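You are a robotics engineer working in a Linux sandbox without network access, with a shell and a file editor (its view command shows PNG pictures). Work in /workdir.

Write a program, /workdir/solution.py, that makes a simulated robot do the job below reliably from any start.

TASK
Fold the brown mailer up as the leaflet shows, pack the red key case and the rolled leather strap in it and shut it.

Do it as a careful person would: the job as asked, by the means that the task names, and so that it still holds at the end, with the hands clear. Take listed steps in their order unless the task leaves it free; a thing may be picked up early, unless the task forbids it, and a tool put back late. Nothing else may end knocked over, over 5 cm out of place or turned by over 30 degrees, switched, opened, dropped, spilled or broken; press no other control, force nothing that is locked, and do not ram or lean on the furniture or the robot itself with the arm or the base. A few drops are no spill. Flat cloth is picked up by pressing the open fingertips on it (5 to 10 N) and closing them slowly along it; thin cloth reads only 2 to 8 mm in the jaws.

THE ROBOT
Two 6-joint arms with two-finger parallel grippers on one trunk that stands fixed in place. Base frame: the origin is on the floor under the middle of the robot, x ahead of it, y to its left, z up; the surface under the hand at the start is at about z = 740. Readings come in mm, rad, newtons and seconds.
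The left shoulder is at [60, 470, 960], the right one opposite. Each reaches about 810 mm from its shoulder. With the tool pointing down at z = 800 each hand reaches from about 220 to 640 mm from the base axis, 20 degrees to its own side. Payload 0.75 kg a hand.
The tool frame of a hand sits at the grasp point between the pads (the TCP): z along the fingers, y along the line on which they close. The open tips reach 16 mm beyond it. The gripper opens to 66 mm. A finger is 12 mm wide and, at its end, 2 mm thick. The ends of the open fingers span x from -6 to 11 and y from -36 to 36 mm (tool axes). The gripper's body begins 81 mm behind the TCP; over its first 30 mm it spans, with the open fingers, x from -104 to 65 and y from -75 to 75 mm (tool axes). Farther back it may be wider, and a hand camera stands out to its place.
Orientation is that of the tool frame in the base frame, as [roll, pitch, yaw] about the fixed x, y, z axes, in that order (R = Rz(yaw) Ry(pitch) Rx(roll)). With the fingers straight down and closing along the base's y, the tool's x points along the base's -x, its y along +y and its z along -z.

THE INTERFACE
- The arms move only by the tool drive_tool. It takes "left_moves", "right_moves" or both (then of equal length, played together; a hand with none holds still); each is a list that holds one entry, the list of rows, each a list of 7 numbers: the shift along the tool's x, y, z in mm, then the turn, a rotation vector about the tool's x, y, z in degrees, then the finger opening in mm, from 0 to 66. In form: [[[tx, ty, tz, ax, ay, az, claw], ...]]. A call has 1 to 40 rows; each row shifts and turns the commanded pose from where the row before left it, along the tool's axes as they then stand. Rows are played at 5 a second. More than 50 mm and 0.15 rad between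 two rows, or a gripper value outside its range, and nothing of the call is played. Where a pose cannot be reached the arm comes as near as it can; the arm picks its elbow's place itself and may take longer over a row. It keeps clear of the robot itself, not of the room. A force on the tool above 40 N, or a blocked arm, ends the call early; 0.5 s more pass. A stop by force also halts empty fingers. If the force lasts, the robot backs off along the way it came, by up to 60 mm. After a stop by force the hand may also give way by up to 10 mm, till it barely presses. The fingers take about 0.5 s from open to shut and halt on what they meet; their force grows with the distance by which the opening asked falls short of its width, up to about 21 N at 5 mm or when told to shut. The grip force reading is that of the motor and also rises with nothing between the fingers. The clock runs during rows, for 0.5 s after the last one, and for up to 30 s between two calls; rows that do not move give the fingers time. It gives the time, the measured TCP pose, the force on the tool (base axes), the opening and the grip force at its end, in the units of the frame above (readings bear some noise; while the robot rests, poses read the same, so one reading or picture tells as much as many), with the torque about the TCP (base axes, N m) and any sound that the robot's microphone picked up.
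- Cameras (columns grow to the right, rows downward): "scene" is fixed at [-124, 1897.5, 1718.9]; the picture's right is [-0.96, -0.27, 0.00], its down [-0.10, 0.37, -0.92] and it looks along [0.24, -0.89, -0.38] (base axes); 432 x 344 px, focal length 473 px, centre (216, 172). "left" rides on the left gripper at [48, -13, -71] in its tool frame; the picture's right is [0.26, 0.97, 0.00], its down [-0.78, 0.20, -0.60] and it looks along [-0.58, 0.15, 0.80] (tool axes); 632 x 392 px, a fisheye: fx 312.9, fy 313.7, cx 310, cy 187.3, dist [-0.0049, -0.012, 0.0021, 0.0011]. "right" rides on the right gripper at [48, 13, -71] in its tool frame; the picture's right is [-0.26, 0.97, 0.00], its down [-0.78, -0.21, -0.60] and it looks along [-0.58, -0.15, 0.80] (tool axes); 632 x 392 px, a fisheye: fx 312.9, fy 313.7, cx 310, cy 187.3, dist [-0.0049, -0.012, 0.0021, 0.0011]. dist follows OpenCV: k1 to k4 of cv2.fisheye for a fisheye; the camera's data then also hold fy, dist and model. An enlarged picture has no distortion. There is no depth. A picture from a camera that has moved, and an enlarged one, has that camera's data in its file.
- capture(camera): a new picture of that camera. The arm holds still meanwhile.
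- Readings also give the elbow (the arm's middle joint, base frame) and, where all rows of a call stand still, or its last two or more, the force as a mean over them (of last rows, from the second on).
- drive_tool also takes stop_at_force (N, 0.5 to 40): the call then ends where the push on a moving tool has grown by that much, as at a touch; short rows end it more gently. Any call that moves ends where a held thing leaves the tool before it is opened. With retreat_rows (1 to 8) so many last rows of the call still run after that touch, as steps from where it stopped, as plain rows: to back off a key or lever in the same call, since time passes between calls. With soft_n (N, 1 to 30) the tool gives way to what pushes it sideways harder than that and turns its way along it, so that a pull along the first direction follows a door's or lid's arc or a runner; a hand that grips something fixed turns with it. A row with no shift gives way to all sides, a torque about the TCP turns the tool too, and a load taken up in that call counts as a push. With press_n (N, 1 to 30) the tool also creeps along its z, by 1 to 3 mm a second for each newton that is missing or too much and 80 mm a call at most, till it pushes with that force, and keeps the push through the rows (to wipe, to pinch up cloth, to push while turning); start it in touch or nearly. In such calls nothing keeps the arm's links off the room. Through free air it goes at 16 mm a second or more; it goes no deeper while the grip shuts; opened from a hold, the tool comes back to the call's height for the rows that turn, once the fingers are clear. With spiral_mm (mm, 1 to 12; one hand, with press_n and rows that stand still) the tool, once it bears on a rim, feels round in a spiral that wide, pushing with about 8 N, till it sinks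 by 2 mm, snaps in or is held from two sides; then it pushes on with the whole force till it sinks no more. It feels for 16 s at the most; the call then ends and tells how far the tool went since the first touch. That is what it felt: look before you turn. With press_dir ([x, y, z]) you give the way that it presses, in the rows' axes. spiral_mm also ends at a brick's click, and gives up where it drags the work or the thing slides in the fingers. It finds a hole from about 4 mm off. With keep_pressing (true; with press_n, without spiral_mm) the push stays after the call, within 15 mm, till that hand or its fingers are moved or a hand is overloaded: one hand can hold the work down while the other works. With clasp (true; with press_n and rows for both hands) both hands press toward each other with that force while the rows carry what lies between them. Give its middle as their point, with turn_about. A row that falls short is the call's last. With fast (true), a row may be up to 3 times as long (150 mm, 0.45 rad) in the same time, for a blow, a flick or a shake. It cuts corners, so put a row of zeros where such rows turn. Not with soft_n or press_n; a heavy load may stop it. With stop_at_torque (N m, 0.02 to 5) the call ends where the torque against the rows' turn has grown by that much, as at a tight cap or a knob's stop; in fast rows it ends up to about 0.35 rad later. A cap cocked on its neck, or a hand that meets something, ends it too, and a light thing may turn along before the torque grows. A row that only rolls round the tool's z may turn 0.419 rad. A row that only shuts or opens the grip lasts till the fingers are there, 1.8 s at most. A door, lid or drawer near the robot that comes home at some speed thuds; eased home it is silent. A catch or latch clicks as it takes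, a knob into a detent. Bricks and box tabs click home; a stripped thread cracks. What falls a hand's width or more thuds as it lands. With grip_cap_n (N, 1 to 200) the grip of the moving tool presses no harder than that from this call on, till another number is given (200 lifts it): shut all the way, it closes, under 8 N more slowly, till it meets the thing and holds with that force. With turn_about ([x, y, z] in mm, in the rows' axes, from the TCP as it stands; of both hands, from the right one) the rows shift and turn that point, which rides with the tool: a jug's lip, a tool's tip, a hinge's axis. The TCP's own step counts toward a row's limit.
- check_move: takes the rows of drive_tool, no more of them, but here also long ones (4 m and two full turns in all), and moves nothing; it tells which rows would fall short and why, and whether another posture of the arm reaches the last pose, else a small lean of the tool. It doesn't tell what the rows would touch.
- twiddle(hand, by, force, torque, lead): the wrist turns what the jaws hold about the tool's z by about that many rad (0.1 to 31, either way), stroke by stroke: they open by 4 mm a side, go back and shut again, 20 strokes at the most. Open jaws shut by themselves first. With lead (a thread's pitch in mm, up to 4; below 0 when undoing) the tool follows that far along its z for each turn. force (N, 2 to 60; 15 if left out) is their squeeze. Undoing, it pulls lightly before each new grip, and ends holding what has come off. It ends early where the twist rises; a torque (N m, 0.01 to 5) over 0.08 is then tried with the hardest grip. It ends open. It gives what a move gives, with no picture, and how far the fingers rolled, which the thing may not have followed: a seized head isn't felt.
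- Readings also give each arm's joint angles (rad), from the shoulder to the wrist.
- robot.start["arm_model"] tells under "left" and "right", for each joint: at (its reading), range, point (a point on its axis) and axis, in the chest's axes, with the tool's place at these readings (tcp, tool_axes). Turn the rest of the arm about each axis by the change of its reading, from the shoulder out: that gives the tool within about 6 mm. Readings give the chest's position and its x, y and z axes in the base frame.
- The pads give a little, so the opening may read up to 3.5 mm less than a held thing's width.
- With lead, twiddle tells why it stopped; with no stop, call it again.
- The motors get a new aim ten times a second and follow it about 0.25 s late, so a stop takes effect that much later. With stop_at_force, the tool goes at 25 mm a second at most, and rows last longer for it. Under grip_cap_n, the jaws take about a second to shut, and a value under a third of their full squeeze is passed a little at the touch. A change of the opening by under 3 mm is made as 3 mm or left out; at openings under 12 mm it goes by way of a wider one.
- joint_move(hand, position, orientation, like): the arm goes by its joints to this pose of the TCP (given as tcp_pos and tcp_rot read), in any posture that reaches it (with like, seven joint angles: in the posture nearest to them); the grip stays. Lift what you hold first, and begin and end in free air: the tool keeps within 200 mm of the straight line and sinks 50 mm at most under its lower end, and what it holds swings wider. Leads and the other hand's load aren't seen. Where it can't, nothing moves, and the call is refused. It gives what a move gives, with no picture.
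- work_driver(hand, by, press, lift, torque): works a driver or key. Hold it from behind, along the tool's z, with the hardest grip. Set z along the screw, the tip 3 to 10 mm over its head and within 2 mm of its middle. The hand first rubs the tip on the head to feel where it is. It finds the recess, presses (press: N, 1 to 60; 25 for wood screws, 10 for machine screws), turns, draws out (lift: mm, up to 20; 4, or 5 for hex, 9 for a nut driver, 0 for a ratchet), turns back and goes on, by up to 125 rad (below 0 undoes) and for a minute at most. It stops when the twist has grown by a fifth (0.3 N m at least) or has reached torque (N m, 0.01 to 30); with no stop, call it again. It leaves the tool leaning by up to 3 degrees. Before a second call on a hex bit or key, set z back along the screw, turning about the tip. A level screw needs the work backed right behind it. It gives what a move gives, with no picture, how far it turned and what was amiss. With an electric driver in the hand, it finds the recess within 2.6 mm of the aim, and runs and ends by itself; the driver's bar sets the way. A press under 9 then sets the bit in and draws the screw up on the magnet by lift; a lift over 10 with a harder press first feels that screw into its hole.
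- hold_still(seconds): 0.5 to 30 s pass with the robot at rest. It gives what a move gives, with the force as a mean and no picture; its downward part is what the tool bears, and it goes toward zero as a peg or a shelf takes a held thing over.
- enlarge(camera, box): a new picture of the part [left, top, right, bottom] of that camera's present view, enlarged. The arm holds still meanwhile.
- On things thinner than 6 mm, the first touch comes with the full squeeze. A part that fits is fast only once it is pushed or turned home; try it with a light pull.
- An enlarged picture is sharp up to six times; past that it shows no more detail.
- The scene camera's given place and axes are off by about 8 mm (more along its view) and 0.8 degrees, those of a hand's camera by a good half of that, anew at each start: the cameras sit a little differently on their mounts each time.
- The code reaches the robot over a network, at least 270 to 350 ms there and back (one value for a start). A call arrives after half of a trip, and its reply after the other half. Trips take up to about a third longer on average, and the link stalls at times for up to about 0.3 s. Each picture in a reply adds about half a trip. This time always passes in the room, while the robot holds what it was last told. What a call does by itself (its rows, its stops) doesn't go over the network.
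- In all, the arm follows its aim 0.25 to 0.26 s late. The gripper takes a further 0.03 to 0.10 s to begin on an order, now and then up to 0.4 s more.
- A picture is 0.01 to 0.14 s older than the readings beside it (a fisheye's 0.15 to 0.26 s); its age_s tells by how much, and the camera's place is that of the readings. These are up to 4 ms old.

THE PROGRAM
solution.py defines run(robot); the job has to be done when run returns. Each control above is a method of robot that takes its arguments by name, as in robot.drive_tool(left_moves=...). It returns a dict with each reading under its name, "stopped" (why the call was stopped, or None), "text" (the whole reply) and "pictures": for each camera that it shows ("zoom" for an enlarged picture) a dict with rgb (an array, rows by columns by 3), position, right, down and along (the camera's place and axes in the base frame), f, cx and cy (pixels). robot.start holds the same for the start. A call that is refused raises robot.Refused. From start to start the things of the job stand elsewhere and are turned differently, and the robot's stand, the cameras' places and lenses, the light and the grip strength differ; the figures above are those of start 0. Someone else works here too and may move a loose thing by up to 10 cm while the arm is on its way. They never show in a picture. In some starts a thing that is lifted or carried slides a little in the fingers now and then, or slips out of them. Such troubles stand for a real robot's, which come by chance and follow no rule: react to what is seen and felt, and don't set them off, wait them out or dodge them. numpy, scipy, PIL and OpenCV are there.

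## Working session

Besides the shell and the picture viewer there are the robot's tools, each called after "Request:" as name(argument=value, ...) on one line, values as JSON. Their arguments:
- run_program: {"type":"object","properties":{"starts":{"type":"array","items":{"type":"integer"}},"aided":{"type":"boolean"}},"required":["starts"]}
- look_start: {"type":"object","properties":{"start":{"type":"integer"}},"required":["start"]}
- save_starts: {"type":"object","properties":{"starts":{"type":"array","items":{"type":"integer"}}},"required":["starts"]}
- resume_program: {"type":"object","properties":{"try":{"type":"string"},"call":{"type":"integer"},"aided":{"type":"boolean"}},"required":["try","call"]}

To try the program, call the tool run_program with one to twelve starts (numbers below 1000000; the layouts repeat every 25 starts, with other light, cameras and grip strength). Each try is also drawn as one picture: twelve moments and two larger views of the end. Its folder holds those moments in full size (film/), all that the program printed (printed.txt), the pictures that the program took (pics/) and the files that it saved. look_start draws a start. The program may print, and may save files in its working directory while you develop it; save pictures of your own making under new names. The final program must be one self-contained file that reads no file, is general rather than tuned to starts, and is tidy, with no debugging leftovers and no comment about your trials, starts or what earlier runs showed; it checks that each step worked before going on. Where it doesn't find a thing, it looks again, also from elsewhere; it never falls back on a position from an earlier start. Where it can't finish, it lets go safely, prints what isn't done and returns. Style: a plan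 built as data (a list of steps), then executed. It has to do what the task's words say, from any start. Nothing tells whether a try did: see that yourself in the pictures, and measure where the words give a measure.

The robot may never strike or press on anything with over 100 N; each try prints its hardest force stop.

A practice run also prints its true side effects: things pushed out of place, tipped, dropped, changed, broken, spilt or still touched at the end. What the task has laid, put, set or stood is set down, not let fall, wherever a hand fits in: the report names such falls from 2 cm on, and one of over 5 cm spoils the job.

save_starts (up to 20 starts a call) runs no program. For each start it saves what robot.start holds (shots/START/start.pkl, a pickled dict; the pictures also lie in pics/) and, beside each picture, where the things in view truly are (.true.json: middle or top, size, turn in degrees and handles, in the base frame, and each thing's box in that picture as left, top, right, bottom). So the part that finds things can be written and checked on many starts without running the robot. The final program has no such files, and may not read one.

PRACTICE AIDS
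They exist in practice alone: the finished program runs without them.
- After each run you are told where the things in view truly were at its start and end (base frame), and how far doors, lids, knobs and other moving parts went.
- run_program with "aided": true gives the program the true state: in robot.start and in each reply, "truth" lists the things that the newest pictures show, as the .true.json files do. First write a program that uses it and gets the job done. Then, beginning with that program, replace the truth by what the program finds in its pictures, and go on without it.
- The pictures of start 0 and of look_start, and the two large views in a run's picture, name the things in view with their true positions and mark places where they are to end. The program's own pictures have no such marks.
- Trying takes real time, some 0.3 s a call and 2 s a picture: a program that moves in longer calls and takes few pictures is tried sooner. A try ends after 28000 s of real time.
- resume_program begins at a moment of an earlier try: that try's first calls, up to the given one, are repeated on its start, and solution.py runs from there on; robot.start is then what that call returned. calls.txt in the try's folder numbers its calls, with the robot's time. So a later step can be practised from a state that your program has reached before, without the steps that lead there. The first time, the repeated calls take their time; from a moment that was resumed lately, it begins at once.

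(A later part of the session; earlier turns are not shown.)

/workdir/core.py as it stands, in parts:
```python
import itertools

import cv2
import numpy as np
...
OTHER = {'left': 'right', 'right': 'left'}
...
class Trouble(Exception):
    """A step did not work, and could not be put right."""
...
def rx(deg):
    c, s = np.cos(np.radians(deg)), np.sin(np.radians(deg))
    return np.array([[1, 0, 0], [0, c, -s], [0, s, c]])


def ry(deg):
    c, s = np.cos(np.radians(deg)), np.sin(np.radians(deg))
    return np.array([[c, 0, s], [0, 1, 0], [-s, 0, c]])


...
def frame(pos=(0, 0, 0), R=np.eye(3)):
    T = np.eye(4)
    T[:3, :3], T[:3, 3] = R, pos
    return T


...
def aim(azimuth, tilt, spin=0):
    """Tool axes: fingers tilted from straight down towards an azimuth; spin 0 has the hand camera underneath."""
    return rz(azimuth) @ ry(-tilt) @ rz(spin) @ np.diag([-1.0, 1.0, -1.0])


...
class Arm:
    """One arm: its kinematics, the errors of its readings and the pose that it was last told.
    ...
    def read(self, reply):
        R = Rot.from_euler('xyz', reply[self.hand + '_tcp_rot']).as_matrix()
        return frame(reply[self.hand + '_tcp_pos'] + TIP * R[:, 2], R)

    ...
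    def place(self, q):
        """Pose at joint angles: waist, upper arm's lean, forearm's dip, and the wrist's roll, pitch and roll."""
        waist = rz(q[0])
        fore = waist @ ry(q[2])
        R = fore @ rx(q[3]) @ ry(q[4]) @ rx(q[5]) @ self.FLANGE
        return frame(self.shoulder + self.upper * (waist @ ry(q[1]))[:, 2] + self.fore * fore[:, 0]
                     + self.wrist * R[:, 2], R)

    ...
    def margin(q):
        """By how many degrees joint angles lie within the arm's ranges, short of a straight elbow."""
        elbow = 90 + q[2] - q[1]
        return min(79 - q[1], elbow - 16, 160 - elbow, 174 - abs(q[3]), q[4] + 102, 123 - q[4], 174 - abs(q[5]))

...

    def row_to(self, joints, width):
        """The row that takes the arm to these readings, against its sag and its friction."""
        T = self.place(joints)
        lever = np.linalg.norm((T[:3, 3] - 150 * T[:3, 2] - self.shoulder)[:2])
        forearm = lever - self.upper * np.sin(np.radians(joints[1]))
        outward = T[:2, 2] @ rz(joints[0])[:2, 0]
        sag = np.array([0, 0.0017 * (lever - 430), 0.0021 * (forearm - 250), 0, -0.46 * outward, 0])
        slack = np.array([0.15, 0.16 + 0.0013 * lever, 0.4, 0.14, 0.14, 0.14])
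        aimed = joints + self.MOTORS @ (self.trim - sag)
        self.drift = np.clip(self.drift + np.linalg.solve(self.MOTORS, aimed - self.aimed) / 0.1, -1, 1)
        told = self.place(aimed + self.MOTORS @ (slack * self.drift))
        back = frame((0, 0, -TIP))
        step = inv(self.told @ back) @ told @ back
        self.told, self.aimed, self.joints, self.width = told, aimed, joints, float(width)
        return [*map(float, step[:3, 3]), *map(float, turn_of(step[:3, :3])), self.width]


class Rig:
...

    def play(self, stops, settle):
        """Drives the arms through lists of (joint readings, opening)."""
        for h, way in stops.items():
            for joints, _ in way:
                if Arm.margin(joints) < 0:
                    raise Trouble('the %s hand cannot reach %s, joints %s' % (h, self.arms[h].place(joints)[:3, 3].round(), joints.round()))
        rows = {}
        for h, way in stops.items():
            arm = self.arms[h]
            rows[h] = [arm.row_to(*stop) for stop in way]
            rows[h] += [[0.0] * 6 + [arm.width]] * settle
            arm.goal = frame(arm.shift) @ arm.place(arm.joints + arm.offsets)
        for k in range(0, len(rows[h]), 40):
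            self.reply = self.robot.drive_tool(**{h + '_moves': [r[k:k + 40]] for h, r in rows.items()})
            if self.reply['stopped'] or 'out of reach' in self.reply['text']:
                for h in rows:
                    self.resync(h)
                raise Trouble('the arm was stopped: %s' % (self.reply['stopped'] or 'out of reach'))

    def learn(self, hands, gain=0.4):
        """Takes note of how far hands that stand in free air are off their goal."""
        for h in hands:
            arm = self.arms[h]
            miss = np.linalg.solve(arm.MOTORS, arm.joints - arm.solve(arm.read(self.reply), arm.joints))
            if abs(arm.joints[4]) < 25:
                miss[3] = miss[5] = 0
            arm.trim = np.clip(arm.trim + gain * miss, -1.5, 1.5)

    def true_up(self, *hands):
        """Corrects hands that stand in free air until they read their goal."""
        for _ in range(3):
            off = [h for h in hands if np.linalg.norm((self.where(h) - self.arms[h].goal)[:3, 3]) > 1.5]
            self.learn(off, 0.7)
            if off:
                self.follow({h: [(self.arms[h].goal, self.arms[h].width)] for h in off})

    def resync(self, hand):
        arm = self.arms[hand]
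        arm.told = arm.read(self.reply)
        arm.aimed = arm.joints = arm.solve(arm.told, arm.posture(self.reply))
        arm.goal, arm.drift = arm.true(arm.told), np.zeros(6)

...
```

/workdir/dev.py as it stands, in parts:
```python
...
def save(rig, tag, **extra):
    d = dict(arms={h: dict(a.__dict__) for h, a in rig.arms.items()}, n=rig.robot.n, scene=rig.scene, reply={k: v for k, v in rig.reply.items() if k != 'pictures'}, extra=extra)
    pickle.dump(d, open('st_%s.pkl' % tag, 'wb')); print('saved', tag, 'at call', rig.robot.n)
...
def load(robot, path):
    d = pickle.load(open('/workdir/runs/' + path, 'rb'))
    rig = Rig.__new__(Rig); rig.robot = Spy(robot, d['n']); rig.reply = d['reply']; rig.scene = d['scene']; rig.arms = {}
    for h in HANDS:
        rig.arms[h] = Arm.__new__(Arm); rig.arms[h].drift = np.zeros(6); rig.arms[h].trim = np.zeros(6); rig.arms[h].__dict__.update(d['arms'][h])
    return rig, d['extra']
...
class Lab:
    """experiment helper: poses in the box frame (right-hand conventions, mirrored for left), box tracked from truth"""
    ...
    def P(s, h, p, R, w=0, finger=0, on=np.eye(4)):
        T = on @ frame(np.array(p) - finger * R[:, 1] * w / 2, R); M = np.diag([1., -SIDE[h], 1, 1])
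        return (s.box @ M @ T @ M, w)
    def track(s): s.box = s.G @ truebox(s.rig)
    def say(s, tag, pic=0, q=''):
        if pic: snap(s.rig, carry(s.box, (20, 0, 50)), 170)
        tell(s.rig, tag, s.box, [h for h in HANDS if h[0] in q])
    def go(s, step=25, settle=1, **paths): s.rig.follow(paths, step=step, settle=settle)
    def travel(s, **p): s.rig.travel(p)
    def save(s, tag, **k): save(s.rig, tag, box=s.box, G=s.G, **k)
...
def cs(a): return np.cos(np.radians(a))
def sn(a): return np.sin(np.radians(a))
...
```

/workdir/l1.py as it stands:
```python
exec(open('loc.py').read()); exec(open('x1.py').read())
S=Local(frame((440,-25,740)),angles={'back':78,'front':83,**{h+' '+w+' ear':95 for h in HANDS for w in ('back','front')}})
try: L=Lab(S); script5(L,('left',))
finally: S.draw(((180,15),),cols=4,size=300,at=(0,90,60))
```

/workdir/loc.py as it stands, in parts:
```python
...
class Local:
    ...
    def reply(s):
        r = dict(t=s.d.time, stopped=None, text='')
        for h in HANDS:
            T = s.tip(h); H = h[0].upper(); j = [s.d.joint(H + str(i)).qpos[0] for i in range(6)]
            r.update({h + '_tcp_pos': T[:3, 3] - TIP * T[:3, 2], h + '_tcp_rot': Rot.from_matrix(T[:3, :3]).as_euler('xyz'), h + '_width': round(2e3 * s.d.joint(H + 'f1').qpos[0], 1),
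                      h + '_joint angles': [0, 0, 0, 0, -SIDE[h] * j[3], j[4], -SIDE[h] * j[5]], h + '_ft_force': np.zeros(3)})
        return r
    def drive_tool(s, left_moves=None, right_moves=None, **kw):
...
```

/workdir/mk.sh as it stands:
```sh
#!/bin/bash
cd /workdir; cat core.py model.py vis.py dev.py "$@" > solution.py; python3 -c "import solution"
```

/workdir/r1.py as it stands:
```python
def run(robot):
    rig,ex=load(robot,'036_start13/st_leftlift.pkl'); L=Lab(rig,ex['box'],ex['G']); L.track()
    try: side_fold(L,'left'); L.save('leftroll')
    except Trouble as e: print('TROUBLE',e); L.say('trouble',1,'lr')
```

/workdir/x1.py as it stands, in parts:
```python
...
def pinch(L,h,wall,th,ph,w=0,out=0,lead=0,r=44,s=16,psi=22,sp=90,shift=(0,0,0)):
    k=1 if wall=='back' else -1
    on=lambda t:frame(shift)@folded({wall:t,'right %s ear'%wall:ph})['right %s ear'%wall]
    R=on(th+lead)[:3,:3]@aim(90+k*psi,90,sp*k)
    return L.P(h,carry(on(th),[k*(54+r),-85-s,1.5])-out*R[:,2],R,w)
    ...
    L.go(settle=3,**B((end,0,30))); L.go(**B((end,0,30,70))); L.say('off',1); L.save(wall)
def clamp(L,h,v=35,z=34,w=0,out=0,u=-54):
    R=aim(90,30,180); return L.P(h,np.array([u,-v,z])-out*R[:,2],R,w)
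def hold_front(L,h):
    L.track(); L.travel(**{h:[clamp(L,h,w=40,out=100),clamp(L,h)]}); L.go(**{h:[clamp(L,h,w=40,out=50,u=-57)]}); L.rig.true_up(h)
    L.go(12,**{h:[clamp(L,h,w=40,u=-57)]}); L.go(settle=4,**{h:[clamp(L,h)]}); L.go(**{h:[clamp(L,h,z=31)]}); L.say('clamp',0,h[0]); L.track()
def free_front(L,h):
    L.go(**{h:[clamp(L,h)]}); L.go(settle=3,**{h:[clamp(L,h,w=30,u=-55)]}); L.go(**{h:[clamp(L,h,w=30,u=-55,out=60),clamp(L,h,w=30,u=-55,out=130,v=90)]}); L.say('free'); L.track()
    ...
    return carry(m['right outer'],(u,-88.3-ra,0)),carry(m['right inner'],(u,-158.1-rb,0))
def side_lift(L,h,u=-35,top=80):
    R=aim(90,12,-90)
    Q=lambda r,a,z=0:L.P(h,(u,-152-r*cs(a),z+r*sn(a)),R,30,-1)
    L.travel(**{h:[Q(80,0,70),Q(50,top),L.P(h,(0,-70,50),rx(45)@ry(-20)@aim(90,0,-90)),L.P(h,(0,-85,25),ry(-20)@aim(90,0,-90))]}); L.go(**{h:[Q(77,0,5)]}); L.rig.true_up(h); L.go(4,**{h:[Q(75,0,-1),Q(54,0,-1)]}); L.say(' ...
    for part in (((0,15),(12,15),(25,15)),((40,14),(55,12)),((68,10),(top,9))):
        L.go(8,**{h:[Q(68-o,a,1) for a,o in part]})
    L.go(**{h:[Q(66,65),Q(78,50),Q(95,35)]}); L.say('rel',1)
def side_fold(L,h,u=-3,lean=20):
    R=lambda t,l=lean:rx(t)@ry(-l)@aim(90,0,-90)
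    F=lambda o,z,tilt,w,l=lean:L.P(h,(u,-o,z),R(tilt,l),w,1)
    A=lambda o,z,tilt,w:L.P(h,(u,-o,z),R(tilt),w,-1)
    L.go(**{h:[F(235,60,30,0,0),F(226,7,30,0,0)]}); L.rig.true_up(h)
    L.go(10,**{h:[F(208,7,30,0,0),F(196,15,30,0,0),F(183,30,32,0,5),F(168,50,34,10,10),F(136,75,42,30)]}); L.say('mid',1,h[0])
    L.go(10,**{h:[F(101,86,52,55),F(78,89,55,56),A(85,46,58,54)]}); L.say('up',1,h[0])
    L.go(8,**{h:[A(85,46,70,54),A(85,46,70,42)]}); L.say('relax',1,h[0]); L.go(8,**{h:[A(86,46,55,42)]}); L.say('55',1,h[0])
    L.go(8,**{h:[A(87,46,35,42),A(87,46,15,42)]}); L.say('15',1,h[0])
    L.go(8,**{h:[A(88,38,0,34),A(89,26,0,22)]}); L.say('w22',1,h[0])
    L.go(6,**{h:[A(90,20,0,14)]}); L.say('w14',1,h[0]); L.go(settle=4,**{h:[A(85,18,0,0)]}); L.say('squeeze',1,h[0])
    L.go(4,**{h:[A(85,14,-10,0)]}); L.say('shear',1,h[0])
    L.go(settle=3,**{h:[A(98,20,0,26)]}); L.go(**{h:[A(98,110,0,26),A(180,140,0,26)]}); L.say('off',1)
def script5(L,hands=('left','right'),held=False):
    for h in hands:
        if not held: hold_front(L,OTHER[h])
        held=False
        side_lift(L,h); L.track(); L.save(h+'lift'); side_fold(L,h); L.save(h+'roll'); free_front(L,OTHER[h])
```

```bash
cd /workdir; python3 - <<'E'
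s=open('core.py').read()
i=s.index("    def play(self, stops, settle):"); j=s.index("    def learn(")
s=s[:i]+'''    def play(self, stops, settle):
        """Drives the arms through lists of (joint readings, opening)."""
        for h, way in stops.items():
            for joints, _ in way:
                if Arm.margin(joints) < 0:
                    raise Trouble('the %s hand cannot reach %s, joints %s' % (h, self.arms[h].place(joints)[:3, 3].round(), joints.round()))
        while any(stops.values()):
            count = 40 - settle
            rows = {h: [self.arms[h].row_to(*stop) for stop in way[:count]] for h, way in stops.items()}
            self.reply = self.robot.drive_tool(**{h + '_moves': [r + [[0.0] * 6 + r[-1][6:]] * settle] for h, r in rows.items()})
            why = self.reply['stopped'] or ('out of reach' if 'out of reach' in self.reply['text'] else None)
            if why:
                for h in stops:
                    self.resync(h)
                row = re.search(r'row (\\d+).*left the tool', self.reply['text'])
                if not row:
                    raise Trouble('the arm was stopped: ' + why)
                count = min(int(row.group(1)), *map(len, rows.values())) - 1
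                stops = {h: self.arms[h].approach(way[count]) + way[count + 1:] for h, way in stops.items()}
            else:
                stops = {h: way[count:] for h, way in stops.items()}
        for h, arm in self.arms.items():
            arm.goal = frame(arm.shift) @ arm.place(arm.joints + arm.offsets)

'''+s[j:]
s=s.replace("import itertools\n","import itertools\nimport re\n")
s=s.replace('''    def row_to(self''','''    def approach(self, stop):
        """Three even steps from here to a stop."""
        return [(self.joints + t * (stop[0] - self.joints), stop[1]) for t in (1 / 3, 2 / 3, 1)]

    def row_to(self''')
open('core.py','w').write(s)
s=open('x1.py').read()
i=s.index("    L.go(8,**{h:[A(85,46,70,54)"); j=s.index("    L.go(8,**{h:[A(88,38,0,34)")
s=s[:i]+'''    L.go(8,**{h:[A(86,50,70,50),A(87,54,70,24)]}); L.say('relax',1,h[0])
    for p in (F(74,71,50,28),F(66,66,45,30),F(60,58,40,30)): L.go(6,**{h:[p]}); L.say('crease',1,h[0])
    L.go(8,**{h:[A(87,46,20,32),A(87,44,10,36)]}); L.say('10',1,h[0])
'''+s[j:]
open('x1.py','w').write(s)
E
./mk.sh x1.py r1.py
```

```text
(no output)
```

Request:
resume_program(try="036_start13", call=188, aided=true)

```text
start 13: the program ran to its end; ended at 456 s after 27 calls; force stops 0; side effects: order box front is still touched; picture: runs/038_start13/film.png
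truly, at the start (base frame, mm): brown mailer middle [320.0, -93.0, 741.0], turned -85.0 degrees; red key case middle [383.0, -435.0, 748.0], turned 19.0 degrees; brown mailer inside top [324.0, -93.0, 743.0], turned -85.0 degrees; rolled leather strap middle [370.0, 283.0, 751.0], turned -90.0 degrees; brown mailer right inner wall middle [337.0, -281.0, 741.0], turned to 0.0 degrees (shut 90.0, open 0.0); brown mailer right wall top middle [334.0, -247.0, 741.0], turned to 0.0 degrees (shut 90.0, open 0.0); brown mailer right outer wall middle [331.0, -213.0, 741.0], turned to -0.0 degrees (shut 90.0, open 0.0); brown mailer right back ear middle [414.0, -193.0, 741.0], turned to 0.0 degrees (shut 90.0, open 0.0); brown mailer left back ear middle [393.0, 23.0, 741.0], turned to 0.0 degrees (shut 90.0, open 0.0); brown mailer left outer wall middle [308.0, 26.0, 741.0], turned to -0.0 degrees (shut 90.0, open 0.0); brown mailer left wall top middle [305.0, 61.0, 741.0], turned to 0.0 degrees (shut 90.0, open 0.0); brown mailer right front ear middle [246.0, -209.0, 741.0], turned to -0.0 degrees (shut 90.0, open 0.0); brown mailer left inner wall middle [302.0, 95.0, 741.0], turned to 0.0 degrees (shut 90.0, open 0.0); brown mailer left lid wing middle [479.0, 23.0, 741.0], turned to 0.0 degrees (shut 90.0, open 0.0); brown mailer back wall middle [405.0, -85.0, 741.0], turned to -0.0 degrees (shut 90.0, open 0.0); brown mailer left front ear middle [226.0, 7.0, 741.0], turned to -0.0 degrees (shut 90.0, open 0.0)
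truly, at the end (base frame, mm): brown mailer middle [453.0, -22.0, 742.0], turned -86.0 degrees; red key case middle [383.0, -435.0, 748.0], turned 19.0 degrees; brown mailer inside top [457.0, -22.0, 743.0], turned -86.0 degrees; rolled leather strap middle [370.0, 283.0, 751.0], turned -90.0 degrees; brown mailer front wall middle [398.0, -26.0, 773.0], turned to 88.7 degrees (shut 90.0, open 0.0); brown mailer right front ear middle [428.0, -107.0, 772.0], turned to 94.4 degrees (shut 90.0, open 0.0); brown mailer right back ear middle [496.0, -102.0, 776.0], turned to 94.5 degrees (shut 90.0, open 0.0); brown mailer right outer wall middle [461.0, -142.0, 742.0], turned to 0.2 degrees (shut 90.0, open 0.0); brown mailer left inner wall middle [445.0, 79.0, 813.0], turned to 72.0 degrees (shut 90.0, open 0.0); brown mailer left wall top middle [443.0, 106.0, 795.0], turned to 27.9 degrees (shut 90.0, open 0.0); brown mailer left lid wing middle [526.0, 84.0, 854.0], turned to 0.2 degrees (shut 90.0, open 0.0); brown mailer back wall middle [514.0, -18.0, 772.0], turned to 76.8 degrees (shut 90.0, open 0.0); brown mailer left front ear middle [416.0, 60.0, 772.0], turned to 90.1 degrees (shut 90.0, open 0.0); brown mailer right wall top middle [464.0, -176.0, 742.0], turned to -0.0 degrees (shut 90.0, open 0.0); brown mailer left outer wall middle [445.0, 86.0, 767.0], turned to 51.8 degrees (shut 90.0, open 0.0); brown mailer left back ear middle [484.0, 66.0, 776.0], turned to 88.7 degrees (shut 90.0, open 0.0)
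truly, parts that move: brown mailer right inner wall turns from 90 (shut) to 0 (open) degrees: 0 at the start, 0 to 0 on the way, 0 at the end; brown mailer right wall top turns from 90 (shut) to 0 (open) degrees: 0 at the start, 0 to 0 on the way, -0 at the end; brown mailer right outer wall turns from 90 (shut) to 0 (open) degrees: -0 at the start, -0 to 0.3 on the way, 0.2 at the end; brown mailer right back ear turns from 90 (shut) to 0 (open) degrees: 0 at the start, 0 to 94.6 on the way, 94.5 at the end; brown mailer left back ear turns from 90 (shut) to 0 (open) degrees: 0 at the start, 0 to 95.5 on the way, 88.7 at the end; brown mailer left outer wall turns from 90 (shut) to 0 (open) degrees: -0 at the start, -0 to 90.6 on the way, 51.8 at the end; brown mailer left wall top turns from 90 (shut) to 0 (open) degrees: 0 at the start, 0 to 54.9 on the way, 27.9 at the end; brown mailer right front ear turns from 90 (shut) to 0 (open) degrees: -0 at the start, -0 to 94.5 on the way, 94.4 at the end
[192 422s] mid box [456.0, -26.0, 741.0] 3.0 t0 Linner=67 Louter=28 Ltop=14 back~77 front~89 lid~77 | l tip [ -0.1 152.   63.4] err [ 2.9  4.8 -1.6] F [ 7.1 -2.8 -5.9] w 29.6
[194 426s] up box [457.0, -27.0, 741.0] 3.0 t0 Linner=51 Louter=90 Ltop=7 back~77 front~89 lid~77 | l tip [ 0.7 76.1 68.3] err [ 3.7  5.4 -0.6] F [-5.4  8.1  5.8] w 55.2
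[196 428s] relax box [459.0, -29.0, 741.0] 2.0 t0 Linner=40 Louter=90 Ltop=5 back~77 front~89 lid~77 | l tip [-1.5 85.1 68.5] err [1.5 2.2 3.2] F [ 2.1 -0.7  4.9] w 24.8
[198 431s] crease box [459.0, -29.0, 741.0] 2.0 t0 Linner=63 Louter=91 Ltop=13 back~77 front~89 lid~77 | l tip [-0.8 83.8 66.3] err [2.2 0.8 6.1] F [-1.1  3.6 -1.3] w 28.0
[200 434s] crease box [459.0, -29.0, 741.0] 1.0 t0 Linner=92 Louter=90 Ltop=9 back~77 front~89 lid~77 | l tip [ 1.2 78.5 60.5] err [4.2 1.9 5.1] F [-2.3  4.8  4.4] w 30.4
[202 436s] crease box [460.0, -30.0, 741.0] 1.0 t0 Linner=110 Louter=90 Ltop=12 back~77 front~89 lid~77 | l tip [ 4.5 75.9 53.6] err [7.5 4.4 5.2] F [-4.8  9.   8.3] w 28.8
[204 440s] 10 box [460.0, -30.0, 741.0] 1.0 t0 Linner=112 Louter=90 Ltop=10 back~77 front~89 lid~77 | l tip [ 3.2 69.8 52.7] err [6.2 0.5 5.6] F [-7.   9.7  3.6] w 34.8
[206 444s] w22 box [461.0, -31.0, 741.0] 1.0 t0 Linner=125 Louter=90 Ltop=34 back~77 front~89 lid~77 | l tip [ 6.5 74.7 38.1] err [ 9.5 -3.3 12.1] F [-2.9  3.6  8.5] w 20.8
[208 446s] w14 box [460.0, -30.0, 741.0] 1.0 t0 Linner=123 Louter=90 Ltop=42 back~77 front~89 lid~77 | l tip [ 5.2 77.5 33.1] err [ 8.2 -5.5 13.1] F [ 3.4 -7.1  6.4] w 16.4
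[210 448s] squeeze box [460.0, -30.0, 741.0] 1.0 t0 Linner=124 Louter=90 Ltop=50 back~78 front~89 lid~78 | l tip [ 5.4 79.8 31.5] err [ 8.4 -5.2 13.5] F [ 4.1 -6.5  1.3] w 11.2
[212 450s] shear box [460.0, -30.0, 741.0] 1.0 t0 Linner=123 Louter=90 Ltop=55 back~78 front~89 lid~78 | l tip [ 6.  80.9 30.5] err [ 9.  -4.1 16.5] F [-10.5  14.5  14.7] w 10.4
[215 456s] off box [453.0, -22.0, 742.0] 4.0 t0 Linner=72 Louter=52 Ltop=28 back~77 front~89 lid~77
saved leftroll at call 215
```

```bash
cd /workdir; cat > r1.py <<'E'
def run(robot):
    rig,ex=load(robot,'038_start13/st_leftroll.pkl'); L=Lab(rig,ex['box'],ex['G']); h='left'; u=-3
    R=lambda t,l=20:rx(t)@ry(-l)@aim(90,0,-90)
    A=lambda o,z,tilt,w:L.P(h,(u,-o,z),R(tilt),w,-1)
    try:
        L.go(**{h:[A(190,80,55,66),A(160,40,55,66)]}); L.go(10,**{h:[A(122,38,55,66),A(100,44,55,66),A(86,46,55,60)]}); L.say('up',1,'l')
        for p in (A(86,48,45,32),A(86,48,25,30),A(86,46,5,30),A(87,38,-5,26),A(88,26,-5,18)): L.go(6,**{h:[p]}); L.say('fold',1,'l')
        rig.robot.capture(camera='right')
        L.go(settle=4,**{h:[A(85,18,-5,0)]}); L.say('squeeze',1,h[0]); rig.robot.capture(camera='right'); L.save('sq')
        L.go(settle=3,**{h:[A(98,20,0,26)]}); L.go(**{h:[A(98,110,0,26),A(180,140,0,26)]}); L.say('off',1); L.save('leftroll')
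    except Trouble as e: print('TROUBLE',e); L.say('trouble',1,'lr')
E
./mk.sh x1.py r1.py
```

```text
(no output)
```

Request:
resume_program(try="038_start13", call=215, aided=true)

```text
start 13: the program ran to its end; ended at 485 s after 20 calls; force stops 0; side effects: order box front is still touched; picture: runs/039_start13/film.png
truly, at the start (base frame, mm): brown mailer middle [320.0, -93.0, 741.0], turned -85.0 degrees; red key case middle [383.0, -435.0, 748.0], turned 19.0 degrees; brown mailer inside top [324.0, -93.0, 743.0], turned -85.0 degrees; rolled leather strap middle [370.0, 283.0, 751.0], turned -90.0 degrees; brown mailer right inner wall middle [337.0, -281.0, 741.0], turned to 0.0 degrees (shut 90.0, open 0.0); brown mailer right wall top middle [334.0, -247.0, 741.0], turned to 0.0 degrees (shut 90.0, open 0.0); brown mailer right outer wall middle [331.0, -213.0, 741.0], turned to -0.0 degrees (shut 90.0, open 0.0); brown mailer right back ear middle [414.0, -193.0, 741.0], turned to 0.0 degrees (shut 90.0, open 0.0); brown mailer left back ear middle [393.0, 23.0, 741.0], turned to 0.0 degrees (shut 90.0, open 0.0); brown mailer left outer wall middle [308.0, 26.0, 741.0], turned to -0.0 degrees (shut 90.0, open 0.0); brown mailer left wall top middle [305.0, 61.0, 741.0], turned to 0.0 degrees (shut 90.0, open 0.0); brown mailer right front ear middle [246.0, -209.0, 741.0], turned to -0.0 degrees (shut 90.0, open 0.0); brown mailer left inner wall middle [302.0, 95.0, 741.0], turned to 0.0 degrees (shut 90.0, open 0.0); brown mailer left lid wing middle [479.0, 23.0, 741.0], turned to 0.0 degrees (shut 90.0, open 0.0); brown mailer back wall middle [405.0, -85.0, 741.0], turned to -0.0 degrees (shut 90.0, open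 0.0); brown mailer left front ear middle [226.0, 7.0, 741.0], turned to -0.0 degrees (shut 90.0, open 0.0)
truly, at the end (base frame, mm): brown mailer middle [453.0, -22.0, 742.0], turned -86.0 degrees; red key case middle [383.0, -435.0, 748.0], turned 19.0 degrees; brown mailer inside top [457.0, -22.0, 743.0], turned -86.0 degrees; rolled leather strap middle [370.0, 283.0, 751.0], turned -90.0 degrees; brown mailer front wall middle [398.0, -26.0, 773.0], turned to 88.8 degrees (shut 90.0, open 0.0); brown mailer right front ear middle [427.0, -107.0, 772.0], turned to 94.4 degrees (shut 90.0, open 0.0); brown mailer right back ear middle [496.0, -103.0, 776.0], turned to 94.5 degrees (shut 90.0, open 0.0); brown mailer right outer wall middle [461.0, -142.0, 742.0], turned to 0.2 degrees (shut 90.0, open 0.0); brown mailer left inner wall middle [446.0, 79.0, 812.0], turned to 72.0 degrees (shut 90.0, open 0.0); brown mailer left wall top middle [444.0, 105.0, 795.0], turned to 28.1 degrees (shut 90.0, open 0.0); brown mailer left lid wing middle [526.0, 83.0, 854.0], turned to 0.2 degrees (shut 90.0, open 0.0); brown mailer back wall middle [514.0, -18.0, 772.0], turned to 77.2 degrees (shut 90.0, open 0.0); brown mailer left front ear middle [416.0, 60.0, 772.0], turned to 90.1 degrees (shut 90.0, open 0.0); brown mailer right wall top middle [463.0, -177.0, 742.0], turned to -0.0 degrees (shut 90.0, open 0.0); brown mailer left outer wall middle [445.0, 85.0, 767.0], turned to 51.8 degrees (shut 90.0, open 0.0); brown mailer left back ear middle [484.0, 66.0, 776.0], turned to 88.7 degrees (shut 90.0, open 0.0)
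truly, parts that move: brown mailer right inner wall turns from 90 (shut) to 0 (open) degrees: 0 at the start, 0 to 0 on the way, 0 at the end; brown mailer right wall top turns from 90 (shut) to 0 (open) degrees: 0 at the start, 0 to 0 on the way, -0 at the end; brown mailer right outer wall turns from 90 (shut) to 0 (open) degrees: -0 at the start, -0 to 0.3 on the way, 0.2 at the end; brown mailer right back ear turns from 90 (shut) to 0 (open) degrees: 0 at the start, 0 to 94.6 on the way, 94.5 at the end; brown mailer left back ear turns from 90 (shut) to 0 (open) degrees: 0 at the start, 0 to 95.5 on the way, 88.7 at the end; brown mailer left outer wall turns from 90 (shut) to 0 (open) degrees: -0 at the start, -0 to 90.6 on the way, 51.8 at the end; brown mailer left wall top turns from 90 (shut) to 0 (open) degrees: 0 at the start, 0 to 54.9 on the way, 28.1 at the end; brown mailer right front ear turns from 90 (shut) to 0 (open) degrees: -0 at the start, -0 to 94.5 on the way, 94.4 at the end
[218 462s] up box [454.0, -24.0, 741.0] 3.0 t0 Linner=72 Louter=90 Ltop=28 back~77 front~89 lid~76 | l tip [ 2.5 77.3 69.9] err [ 5.5  8.5 -0.6] F [-5.8  9.1  3.7] w 60.4
[220 465s] fold box [459.0, -29.0, 741.0] 1.0 t0 Linner=73 Louter=90 Ltop=28 back~77 front~89 lid~76 | l tip [ 0.2 79.6 60.6] err [3.2 5.  1.3] F [ 2.4 -0.7 -5.8] w 30.4
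[222 468s] fold box [459.0, -29.0, 741.0] 1.0 t0 Linner=82 Louter=90 Ltop=31 back~77 front~89 lid~76 | l tip [ 1.1 75.2 58.7] err [4.1 2.8 4.4] F [-5.7  8.4  2.9] w 30.0
[224 471s] fold box [459.0, -29.0, 741.0] 1.0 t0 Linner=95 Louter=90 Ltop=35 back~77 front~89 lid~76 | l tip [ 3.5 72.9 52.6] err [6.5 1.9 5.3] F [-5.8  9.7  2.6] w 30.4
[226 474s] fold box [459.0, -29.0, 741.0] 1.0 t0 Linner=110 Louter=89 Ltop=40 back~77 front~89 lid~76 | l tip [ 4.4 74.6 43. ] err [7.4 0.6 6.1] F [-6.6 10.5  2. ] w 26.4
[228 476s] fold box [460.0, -30.0, 741.0] 1.0 t0 Linner=115 Louter=90 Ltop=45 back~77 front~89 lid~77 | l tip [ 6.4 75.7 38.2] err [ 9.4 -3.4 13. ] F [ 1.6 -4.1 11.8] w 20.0
[231 479s] squeeze box [460.0, -30.0, 741.0] 1.0 t0 Linner=124 Louter=90 Ltop=52 back~77 front~89 lid~77 | l tip [ 6.9 80.1 35.3] err [ 9.9 -4.9 17.3] F [  6.4 -10.2   2.5] w 10.4
saved sq at call 232
[235 484s] off box [453.0, -22.0, 742.0] 4.0 t0 Linner=72 Louter=52 Ltop=28 back~77 front~89 lid~77
saved leftroll at call 235
```

```bash
cd /workdir
python3 - <<'E'
s=open('x1.py').read()
s=s.replace("def clamp(L,h,v=35,z=34,w=0,out=0,u=-54):\n    R=aim(90,30,180); return L.P(h,np.array([u,-v,z])-out*R[:,2],R,w)","def clamp(L,h,v=35,z=34,w=0,out=0,u=-54,pitch=0):\n    R=aim(90,30,180); return L.P(h,np.array([u,-v,z])-out*R[:,2],R,w,on=frame((54,0,0),ry(pitch))@frame((-54,0,0)))")
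i=s.index('def side_lift'); j=s.index('def script5')
s=s[:i]+'''def side_lift(L,h,u=-33,top=85):
    R=aim(90,35,-90); o=OTHER[h]
    Q=lambda r,a,z=0:L.P(h,(u,-88.3-r*cs(a),z+r*sn(a)),R,60,-1)
    L.travel(**{h:[Q(150,0,70),Q(115,top),L.P(h,(0,-70,50),rx(45)@ry(-20)@aim(90,0,-90)),L.P(h,(0,-85,25),ry(-20)@aim(90,0,-90))]})
    L.go(**{o:[clamp(L,o,pitch=14)]}); L.say('pitch',0,o[0])
    L.go(**{h:[Q(145,0,5)]}); L.rig.true_up(h); L.go(8,**{h:[Q(121,0,4)]}); L.say('under',1,h[0])
    L.go(8,**{h:[Q(120,4,4)],o:[clamp(L,o,z=31)]}); L.say('down',1,'lr')
    L.go(12,**{h:[Q(r,a,2) for r,a in ((118,15),(114,30),(110,45),(108,60),(108,72),(108,top))]}); L.say('lift',1,h[0])
    L.go(**{h:[Q(112,65),Q(120,45),Q(150,30),Q(165,30)]}); L.say('rel',1)
def side_fold(L,h,u=-3,lean=20):
    R=lambda t,l=lean:rx(t)@ry(-l)@aim(90,0,-90)
    F=lambda o,z,tilt,w,l=lean:L.P(h,(u,-o,z),R(tilt,l),w,1)
    A=lambda o,z,tilt,w:L.P(h,(u,-o,z),R(tilt),w,-1)
    L.go(**{h:[F(215,120,40,30,0),F(210,62,45,30,0)]}); L.go(**{h:[F(170,58,52,40,10)]}); L.rig.true_up(h)
    L.go(12,**{h:[F(148,70,55,44),F(120,87,55,44),F(90,93,55,44)]}); L.say('up',1,h[0])
    for p in (F(70,92,52,44),F(56,82,45,44),A(86,46,32,44),A(87,46,15,42),A(88,38,0,34),A(89,26,0,22),A(90,20,0,14)): L.go(8,**{h:[p]}); L.say('fold',1,h[0])
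    L.go(settle=4,**{h:[A(85,18,0,0)]}); L.say('squeeze',1,h[0]); L.save(h+'sq')
    L.go(settle=3,**{h:[A(98,20,0,26)]}); L.go(**{h:[A(98,110,0,26),A(180,140,0,26)]}); L.say('off',1)
'''+s[j:]
open('x1.py','w').write(s)
E
cat > r1.py <<'E'
def run(robot):
    rig,ex=load(robot,'032_start13/st_leftears.pkl'); L=Lab(rig,ex['box'],ex['G']); L.track()
    try: script5(L,('left',),True)
    except Trouble as e: print('TROUBLE',e); L.say('trouble',1,'lr')
E
python3 l1.py | grep -v '^   ' | sed 's/LfrontE=9. LbackE=9. //; s/RfrontE=9. RbackE=9. //; s/Rf.1~front:[0-9]*//g' | cut -c1-160 | head -n 10;  ./mk.sh x1.py r1.py
```

```text
clamp     box [440.6 -25.   -0. ] y-0.1 t0 front=90 back=74 |   | 
pitch     box [442.2 -25.7  13.4] y0.0 t14 front=90 back=73 lid=-2 |   | 
under     box [442.2 -25.9  13.4] y0.0 t14 front=90 back=72 lid=-2 | Lf+1~Linner:1   | 
down      box [441.5 -25.5  -0. ] y-0.2 t0 front=90 back=71 Louter=5 Ltop=5 Linner=5 | Lf+1~Linner:2   | 
lift      box [441.6 -25.4   0.1] y-0.2 t0 front=90 back=71 Louter=64 Ltop=27 Linner=21 | Lf+1~Linner:1   | 
rel       box [441.5 -25.3   0.1] y-0.1 t0 front=90 back=70 Louter=29 Ltop=10 Linner=7 | Lf+1~Linner:1   | 
up        box [441.5 -25.3   0.3] y-0.1 t0 front=90 back=69 Louter=79 Ltop=23 Linner=17 | Lf-1~Linner:1   | 
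fold      box [441.4 -25.3   0.4] y-0.1 t0 front=90 back=69 Louter=89 Ltop=25 Linner=19 | Lf-1~Linner:1   | 
fold      box [442.4 -27.   -0. ] y-0.4 t0 front=90 back=69 Louter=90 Ltop=40 Linner=29 | Lf+1~Louter:7 Lf-1~Linner:1 LfrontE~Louter:6   | 
fold      box [442.9 -28.1  -0. ] y-0.5 t0 front=90 back=69 lid=-2 Louter=90 Ltop=51 Linner=40 | Lf+1~Louter:6 Lf-1~Linner:2 LbackE~Ltop:1 LfrontE~Louter:5   | 
```

Request:
resume_program(try="032_start13", call=179, aided=true)

```text
start 13: the program ran to its end; ended at 460 s after 42 calls; force stops 0; side effects: none; picture: runs/040_start13/film.png
truly, at the start (base frame, mm): brown mailer middle [320.0, -93.0, 741.0], turned -85.0 degrees; red key case middle [383.0, -435.0, 748.0], turned 19.0 degrees; brown mailer inside top [324.0, -93.0, 743.0], turned -85.0 degrees; rolled leather strap middle [370.0, 283.0, 751.0], turned -90.0 degrees; brown mailer right inner wall middle [337.0, -281.0, 741.0], turned to 0.0 degrees (shut 90.0, open 0.0); brown mailer right wall top middle [334.0, -247.0, 741.0], turned to 0.0 degrees (shut 90.0, open 0.0); brown mailer right outer wall middle [331.0, -213.0, 741.0], turned to -0.0 degrees (shut 90.0, open 0.0); brown mailer right back ear middle [414.0, -193.0, 741.0], turned to 0.0 degrees (shut 90.0, open 0.0); brown mailer left back ear middle [393.0, 23.0, 741.0], turned to 0.0 degrees (shut 90.0, open 0.0); brown mailer left outer wall middle [308.0, 26.0, 741.0], turned to -0.0 degrees (shut 90.0, open 0.0); brown mailer left wall top middle [305.0, 61.0, 741.0], turned to 0.0 degrees (shut 90.0, open 0.0); brown mailer right front ear middle [246.0, -209.0, 741.0], turned to -0.0 degrees (shut 90.0, open 0.0); brown mailer left inner wall middle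 [302.0, 95.0, 741.0], turned to 0.0 degrees (shut 90.0, open 0.0); brown mailer left lid wing middle [479.0, 23.0, 741.0], turned to 0.0 degrees (shut 90.0, open 0.0); brown mailer back wall middle [405.0, -85.0, 741.0], turned to -0.0 degrees (shut 90.0, open 0.0); brown mailer left front ear middle [226.0, 7.0, 741.0], turned to -0.0 degrees (shut 90.0, open 0.0)
truly, at the end (base frame, mm): brown mailer middle [459.0, -24.0, 741.0], turned -87.0 degrees; red key case middle [383.0, -435.0, 748.0], turned 19.0 degrees; brown mailer inside top [463.0, -23.0, 743.0], turned -87.0 degrees; rolled leather strap middle [370.0, 283.0, 751.0], turned -90.0 degrees; brown mailer left inner wall middle [454.0, 77.0, 811.0], turned to 65.5 degrees (shut 90.0, open 0.0); brown mailer left wall top middle [453.0, 104.0, 794.0], turned to 36.5 degrees (shut 90.0, open 0.0); brown mailer left lid wing middle [538.0, 81.0, 853.0], turned to 0.2 degrees (shut 90.0, open 0.0); brown mailer left outer wall middle [454.0, 84.0, 766.0], turned to 51.3 degrees (shut 90.0, open 0.0); brown mailer left front ear middle [421.0, 59.0, 774.0], turned to 91.4 degrees (shut 90.0, open 0.0); brown mailer left back ear middle [494.0, 64.0, 777.0], turned to 88.7 degrees (shut 90.0, open 0.0); brown mailer right front ear middle [429.0, -108.0, 774.0], turned to 94.4 degrees (shut 90.0, open 0.0); brown mailer right lid wing middle [548.0, -119.0, 853.0], turned to 0.1 degrees (shut 90.0, open 0.0); brown mailer right wall top middle [467.0, -178.0, 742.0], turned to 0.2 degrees (shut 90.0, open 0.0); brown mailer right inner wall middle [469.0, -212.0, 743.0], turned to 0.1 degrees (shut 90.0, open 0.0); brown mailer right outer wall middle [465.0, -143.0, 742.0], turned to 0.5 degrees (shut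 90.0, open 0.0); brown mailer right back ear middle [502.0, -105.0, 777.0], turned to 94.5 degrees (shut 90.0, open 0.0)
truly, parts that move: brown mailer right inner wall turns from 90 (shut) to 0 (open) degrees: 0 at the start, 0 to 0.1 on the way, 0.1 at the end; brown mailer right wall top turns from 90 (shut) to 0 (open) degrees: 0 at the start, 0 to 0.2 on the way, 0.2 at the end; brown mailer right outer wall turns from 90 (shut) to 0 (open) degrees: -0 at the start, -0 to 2 on the way, 0.5 at the end; brown mailer right back ear turns from 90 (shut) to 0 (open) degrees: 0 at the start, 0 to 94.6 on the way, 94.5 at the end; brown mailer left back ear turns from 90 (shut) to 0 (open) degrees: 0 at the start, 0 to 100.1 on the way, 88.7 at the end; brown mailer left outer wall turns from 90 (shut) to 0 (open) degrees: -0 at the start, -0 to 90.6 on the way, 51.3 at the end; brown mailer left wall top turns from 90 (shut) to 0 (open) degrees: 0 at the start, 0 to 68.5 on the way, 36.5 at the end; brown mailer right front ear turns from 90 (shut) to 0 (open) degrees: -0 at the start, -0 to 94.5 on the way, 94.4 at the end
[461.0, -26.0, 755.0] 4.0 t13 Louter=1 back~63 front~103 | l tip [-32.4 185.1  21.9] err [0.6 0.4 0.7] F [-3.2  2.5  5.1] w 60.0
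[189 413s] down box [459.0, -26.0, 742.0] 3.0 t0 Linner=3 Louter=6 Ltop=3 back~75 front~90 | l tip [-31.8 185.3  28.3] err [ 1.2  1.9 -1.2] F [ 1.9 -0.6 -6.8] w 60.0 | r tip [-51.8 -35.4  35.1] err [ 2.2 -0.4  4.1] F [ 8.9  5.1 -1.8] w 2.0
[191 418s] lift box [459.0, -26.0, 742.0] 3.0 t0 Linner=6 Louter=78 Ltop=7 back~75 front~89 lid~74 | l tip [-28.9  77.8 126.1] err [ 4.1  4.6 -0.7] F [-6.9  7.7  2.2] w 59.6
[193 421s] rel box [459.0, -26.0, 742.0] 3.0 t0 Linner=1 Louter=37 Ltop=1 back~74 front~89
saved leftlift at call 193
[199 430s] up box [458.0, -26.0, 742.0] 3.0 t1 Linner=2 Louter=90 Ltop=2 back~74 front~89 lid~74 | l tip [ -2.8 104.3  74.1] err [ 0.2  1.7 -0.9] F [-4.8  6.3  4.1] w 43.6
[201 432s] fold box [462.0, -30.0, 742.0] 2.0 t1 Linner=11 Louter=91 Ltop=14 back~74 front~89 lid~74 | l tip [ 5.2 90.7 75.8] err [8.2 7.1 1.2] F [-4.7  8.4  4. ] w 43.6
[203 434s] fold box [462.0, -30.0, 742.0] 2.0 t1 Linner=12 Louter=91 Ltop=47 back~74 front~89 lid~74 | l tip [ 4.9 78.6 68.9] err [7.9 7.  2.5] F [-4.   9.1  5. ] w 43.6
[205 437s] fold box [462.0, -31.0, 742.0] 2.0 t1 LbackE=99 Linner=17 Louter=91 Ltop=66 back~74 front~89 lid~74 | l tip [ 5.  68.2 63.4] err [8.  0.8 5.7] F [-5.9  7.4  4.4] w 43.6
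[207 439s] fold box [462.0, -30.0, 742.0] 2.0 t0 LbackE=100 Linner=32 Louter=91 Ltop=68 back~74 front~89 lid~74 | l tip [ 4.4 66.5 60. ] err [ 7.4 -0.2  8.6] F [-4.3  9.5  5.4] w 40.8
[209 442s] fold box [462.0, -31.0, 742.0] 2.0 t0 Linner=78 Louter=90 Ltop=58 back~75 front~89 lid~75 | l tip [ 3.  67.8 45.7] err [ 6.  -3.2  7.7] F [-5.7  9.   5. ] w 34.4
[211 444s] fold box [463.0, -32.0, 742.0] 2.0 t0 Linner=105 Louter=90 Ltop=49 back~75 front~89 lid~75 | l tip [ 5.1 71.6 39.9] err [ 8.1 -6.4 13.9] F [ 2.4 -3.  13.2] w 23.2
[213 447s] fold box [463.0, -32.0, 742.0] 2.0 t0 Linner=114 Louter=90 Ltop=48 back~76 front~89 lid~76 | l tip [ 5.6 74.5 38. ] err [ 8.6 -8.5 18. ] F [ 3.7 -5.8 11.5] w 18.0
[215 449s] squeeze box [463.0, -32.0, 742.0] 2.0 t0 Linner=115 Louter=90 Ltop=48 back~76 front~89 lid~76 | l tip [ 5.3 75.2 37.7] err [ 8.3 -9.8 19.7] F [  6.9 -10.7   6.4] w 17.2
saved leftsq at call 215
[218 454s] off box [455.0, -23.0, 745.0] 3.0 t2 Linner=66 Louter=52 Ltop=37 Router=2 back~75 front~89 lid~75
saved leftroll at call 218
[221 460s] free box [459.0, -24.0, 741.0] 3.0 t0 Linner=66 Louter=51 Ltop=36 back~75 front~83 lid~75
```

```bash
cd /workdir; python3 - <<'E'
s=open('x1.py').read()
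i=s.index('def side_fold'); j=s.index('def script5')
s=s[:i]+'''def lid_grip(L,h,th,w=0,out=0): return pinch(L,h,'back',th,0,w,out,r=95,s=-22,psi=15,sp=-90)
def hold_lid(L,h,th=76,to=93):
    L.track(); L.travel(**{h:[lid_grip(L,h,th,50,110),lid_grip(L,h,th),lid_grip(L,h,to)]}); L.go(**{h:[lid_grip(L,h,th,50,78)]}); L.rig.true_up(h)
    L.go(15,**{h:[lid_grip(L,h,th,50)]}); L.go(settle=4,**{h:[lid_grip(L,h,th)]}); L.go(10,**{h:[lid_grip(L,h,to)]}); L.say('lid',1,h[0]); L.track()
def free_lid(L,h,th=88):
    L.go(10,**{h:[lid_grip(L,h,th)]}); L.go(settle=3,**{h:[lid_grip(L,h,th,40)]}); L.go(**{h:[lid_grip(L,h,th,40,110)]}); L.say('free',1); L.track()
def side_fold(L,h,u=0):
    R=lambda t:rx(t)@ry(-np.interp(t,(0,50),(27,8)))@aim(90,0,-90)
    F=lambda o,z,tilt,w:L.P(h,(u,-o,z),R(tilt),w,1)
    A=lambda o,z,tilt,w:L.P(h,(u,-o,z),R(tilt),w,-1)
    L.go(**{h:[F(215,120,40,30),F(210,62,45,30)]}); L.go(**{h:[F(170,58,52,40)]}); L.rig.true_up(h)
    L.go(12,**{h:[F(148,70,55,44),F(120,87,55,44),F(90,93,55,44)]}); L.say('up',1,h[0])
    for p in (F(70,92,52,44),F(56,82,45,44),A(86,46,32,44),A(87,46,15,42),A(88,38,0,34),A(89,28,0,22),A(90,23,0,14)): L.go(8,**{h:[p]}); L.say('fold',1,h[0])
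    L.go(settle=4,**{h:[A(85,22,0,0)]}); L.say('squeeze',1,h[0]); L.save(h+'sq')
    L.go(settle=3,**{h:[A(98,24,0,26)]}); L.go(**{h:[A(98,110,0,26),A(180,140,0,26)]}); L.say('off',1)
def script5(L,hands=('left','right'),held=False):
    for h in hands:
        if not held: hold_front(L,OTHER[h])
        held=False
        side_lift(L,h); L.track(); L.save(h+'lift'); script5b(L,h)
def script5b(L,h):
    free_front(L,OTHER[h]); hold_lid(L,OTHER[h]); side_fold(L,h); free_lid(L,OTHER[h]); L.save(h+'roll')
'''
open('x1.py','w').write(s)
E
cat > r1.py <<'E'
def run(robot):
    rig,ex=load(robot,'040_start13/st_leftlift.pkl'); L=Lab(rig,ex['box'],ex['G'])
    try: script5b(L,'left')
    except Trouble as e: print('TROUBLE',e); L.say('trouble',1,'lr')
E
python3 l1.py | grep -v '^   ' | sed 's/LfrontE=9. LbackE=9. //; s/RfrontE=9. RbackE=9. //' | cut -c1-220 | tail -n +7;  ./mk.sh x1.py r1.py
```

```text
free      box [439.8 -26.1  -0. ] y-0.0 t0 front=84 back=70 Louter=28 Ltop=10 Linner=7 | Rf+1~front:22 Rf-1~front:22 | 
lid       box [426.  -25.8   0.8] y-0.1 t1 front=83 back=79 lid=13 Louter=27 Ltop=9 Linner=7 | Rf+1~Rwing:14 Rf+1~lid:13 Rf-1~Rwing:12 Rf-1~lid:14 | 
up        box [425.9 -26.4   0.4] y-0.1 t0 front=83 back=79 lid=13 Louter=78 Ltop=23 Linner=17 | Lf-1~Linner:1 Rf+1~Rwing:13 Rf+1~lid:18 Rf-1~Rwing:12 Rf-1~lid:16 | 
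fold      box [426.  -26.4   0.4] y-0.1 t0 front=83 back=80 lid=13 Louter=89 Ltop=24 Linner=18 | Lf-1~Linner:1 Rf+1~Rwing:13 Rf+1~lid:12 Rf-1~Rwing:12 Rf-1~lid:13 | 
fold      box [426.4 -27.    0.2] y0.1 t0 front=83 back=80 lid=13 Louter=91 Ltop=39 Linner=28 | Lf+1~Louter:4 Lf-1~Linner:1 LbackE~Louter:0 LfrontE~Louter:3 Rf+1~Rwing:15 Rf+1~lid:12 Rf-1~Rwing:13 Rf-1~lid:13 | 
fold      box [426.9 -27.6   0.2] y0.3 t0 front=83 back=81 lid=12 Louter=91 Ltop=52 Linner=38 | Lf+1~Louter:6 Lf-1~Linner:2 LbackE~Louter:2 LfrontE~Louter:3 Rf+1~Rwing:14 Rf+1~lid:10 Rf-1~Rwing:13 Rf-1~lid:10 | 
fold      box [426.7 -27.7   0.2] y0.2 t0 front=82 back=81 lid=12 Louter=91 Ltop=63 Linner=48 | Lf+1~Louter:7 Lf-1~Linner:2 LbackE~Louter:1 LfrontE~Louter:2 Rf+1~Rwing:13 Rf+1~lid:12 Rf-1~Rwing:12 Rf-1~lid:10 | 
fold      box [426.6 -27.5   0.2] y0.1 t0 front=82 back=81 lid=13 Louter=90 Ltop=77 Linner=64 | Lf+1~Louter:8 Lf-1~Linner:3 LbackE~Louter:1 LbackE~Ltop:2 LfrontE~Louter:2 Rf+1~Rwing:14 Rf+1~lid:11 Rf-1~Rwing:13 Rf-1~lid:
fold      box [426.7 -27.4   0.2] y0.1 t0 front=82 back=81 lid=12 Louter=90 Ltop=81 Linner=80 | Lf+1~Louter:9 Lf-1~Linner:3 LbackE~Linner:1 LbackE~Ltop:5 LfrontE~Linner:0 LfrontE~Louter:2 Rf+1~Rwing:15 Rf+1~lid:12 Rf-1~R
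fold      box [426.7 -27.2   0.2] y0.1 t0 front=82 back=81 lid=12 Louter=89 Ltop=84 Linner=90 | Lf+1~Louter:5 Lf-1~Linner:2 LbackE~Linner:2 LbackE~Ltop:8 LfrontE~Linner:0 LfrontE~Ltop:1 Rf+1~Rwing:13 Rf+1~lid:13 Rf-1~Rwi
squeeze   box [426.9 -26.5   0.2] y0.2 t0 front=83 back=82 lid=11 Louter=90 Ltop=89 Linner=91 | Lf+1~Louter:24 Lf-1~Linner:25 LbackE~Linner:5 LbackE~Ltop:27 LfrontE~Ltop:4 Rf+1~Rwing:13 Rf+1~lid:18 Rf-1~Rwing:12 Rf-1~lid
off       box [428.  -26.1   0.3] y0.1 t0 front=83 back=83 lid=10 Louter=89 Ltop=89 Linner=91 | Lf+1~Louter:21 Lf-1~Linner:22 LbackE~Ltop:5 LfrontE~Ltop:3 Rf+1~Rwing:14 Rf+1~lid:12 Rf-1~Rwing:12 Rf-1~lid:12 floor~Linner:
free      box [420.4 -26.1  -0. ] y-0.1 t0 front=83 back=83 Louter=89 Ltop=89 Linner=90 | LbackE~Ltop:2 LfrontE~Ltop:3 Rf+1~Rwing:10 Rf+1~lid:12 Rf-1~Rwing:9 Rf-1~lid:13 floor~Linner:3 | 
```

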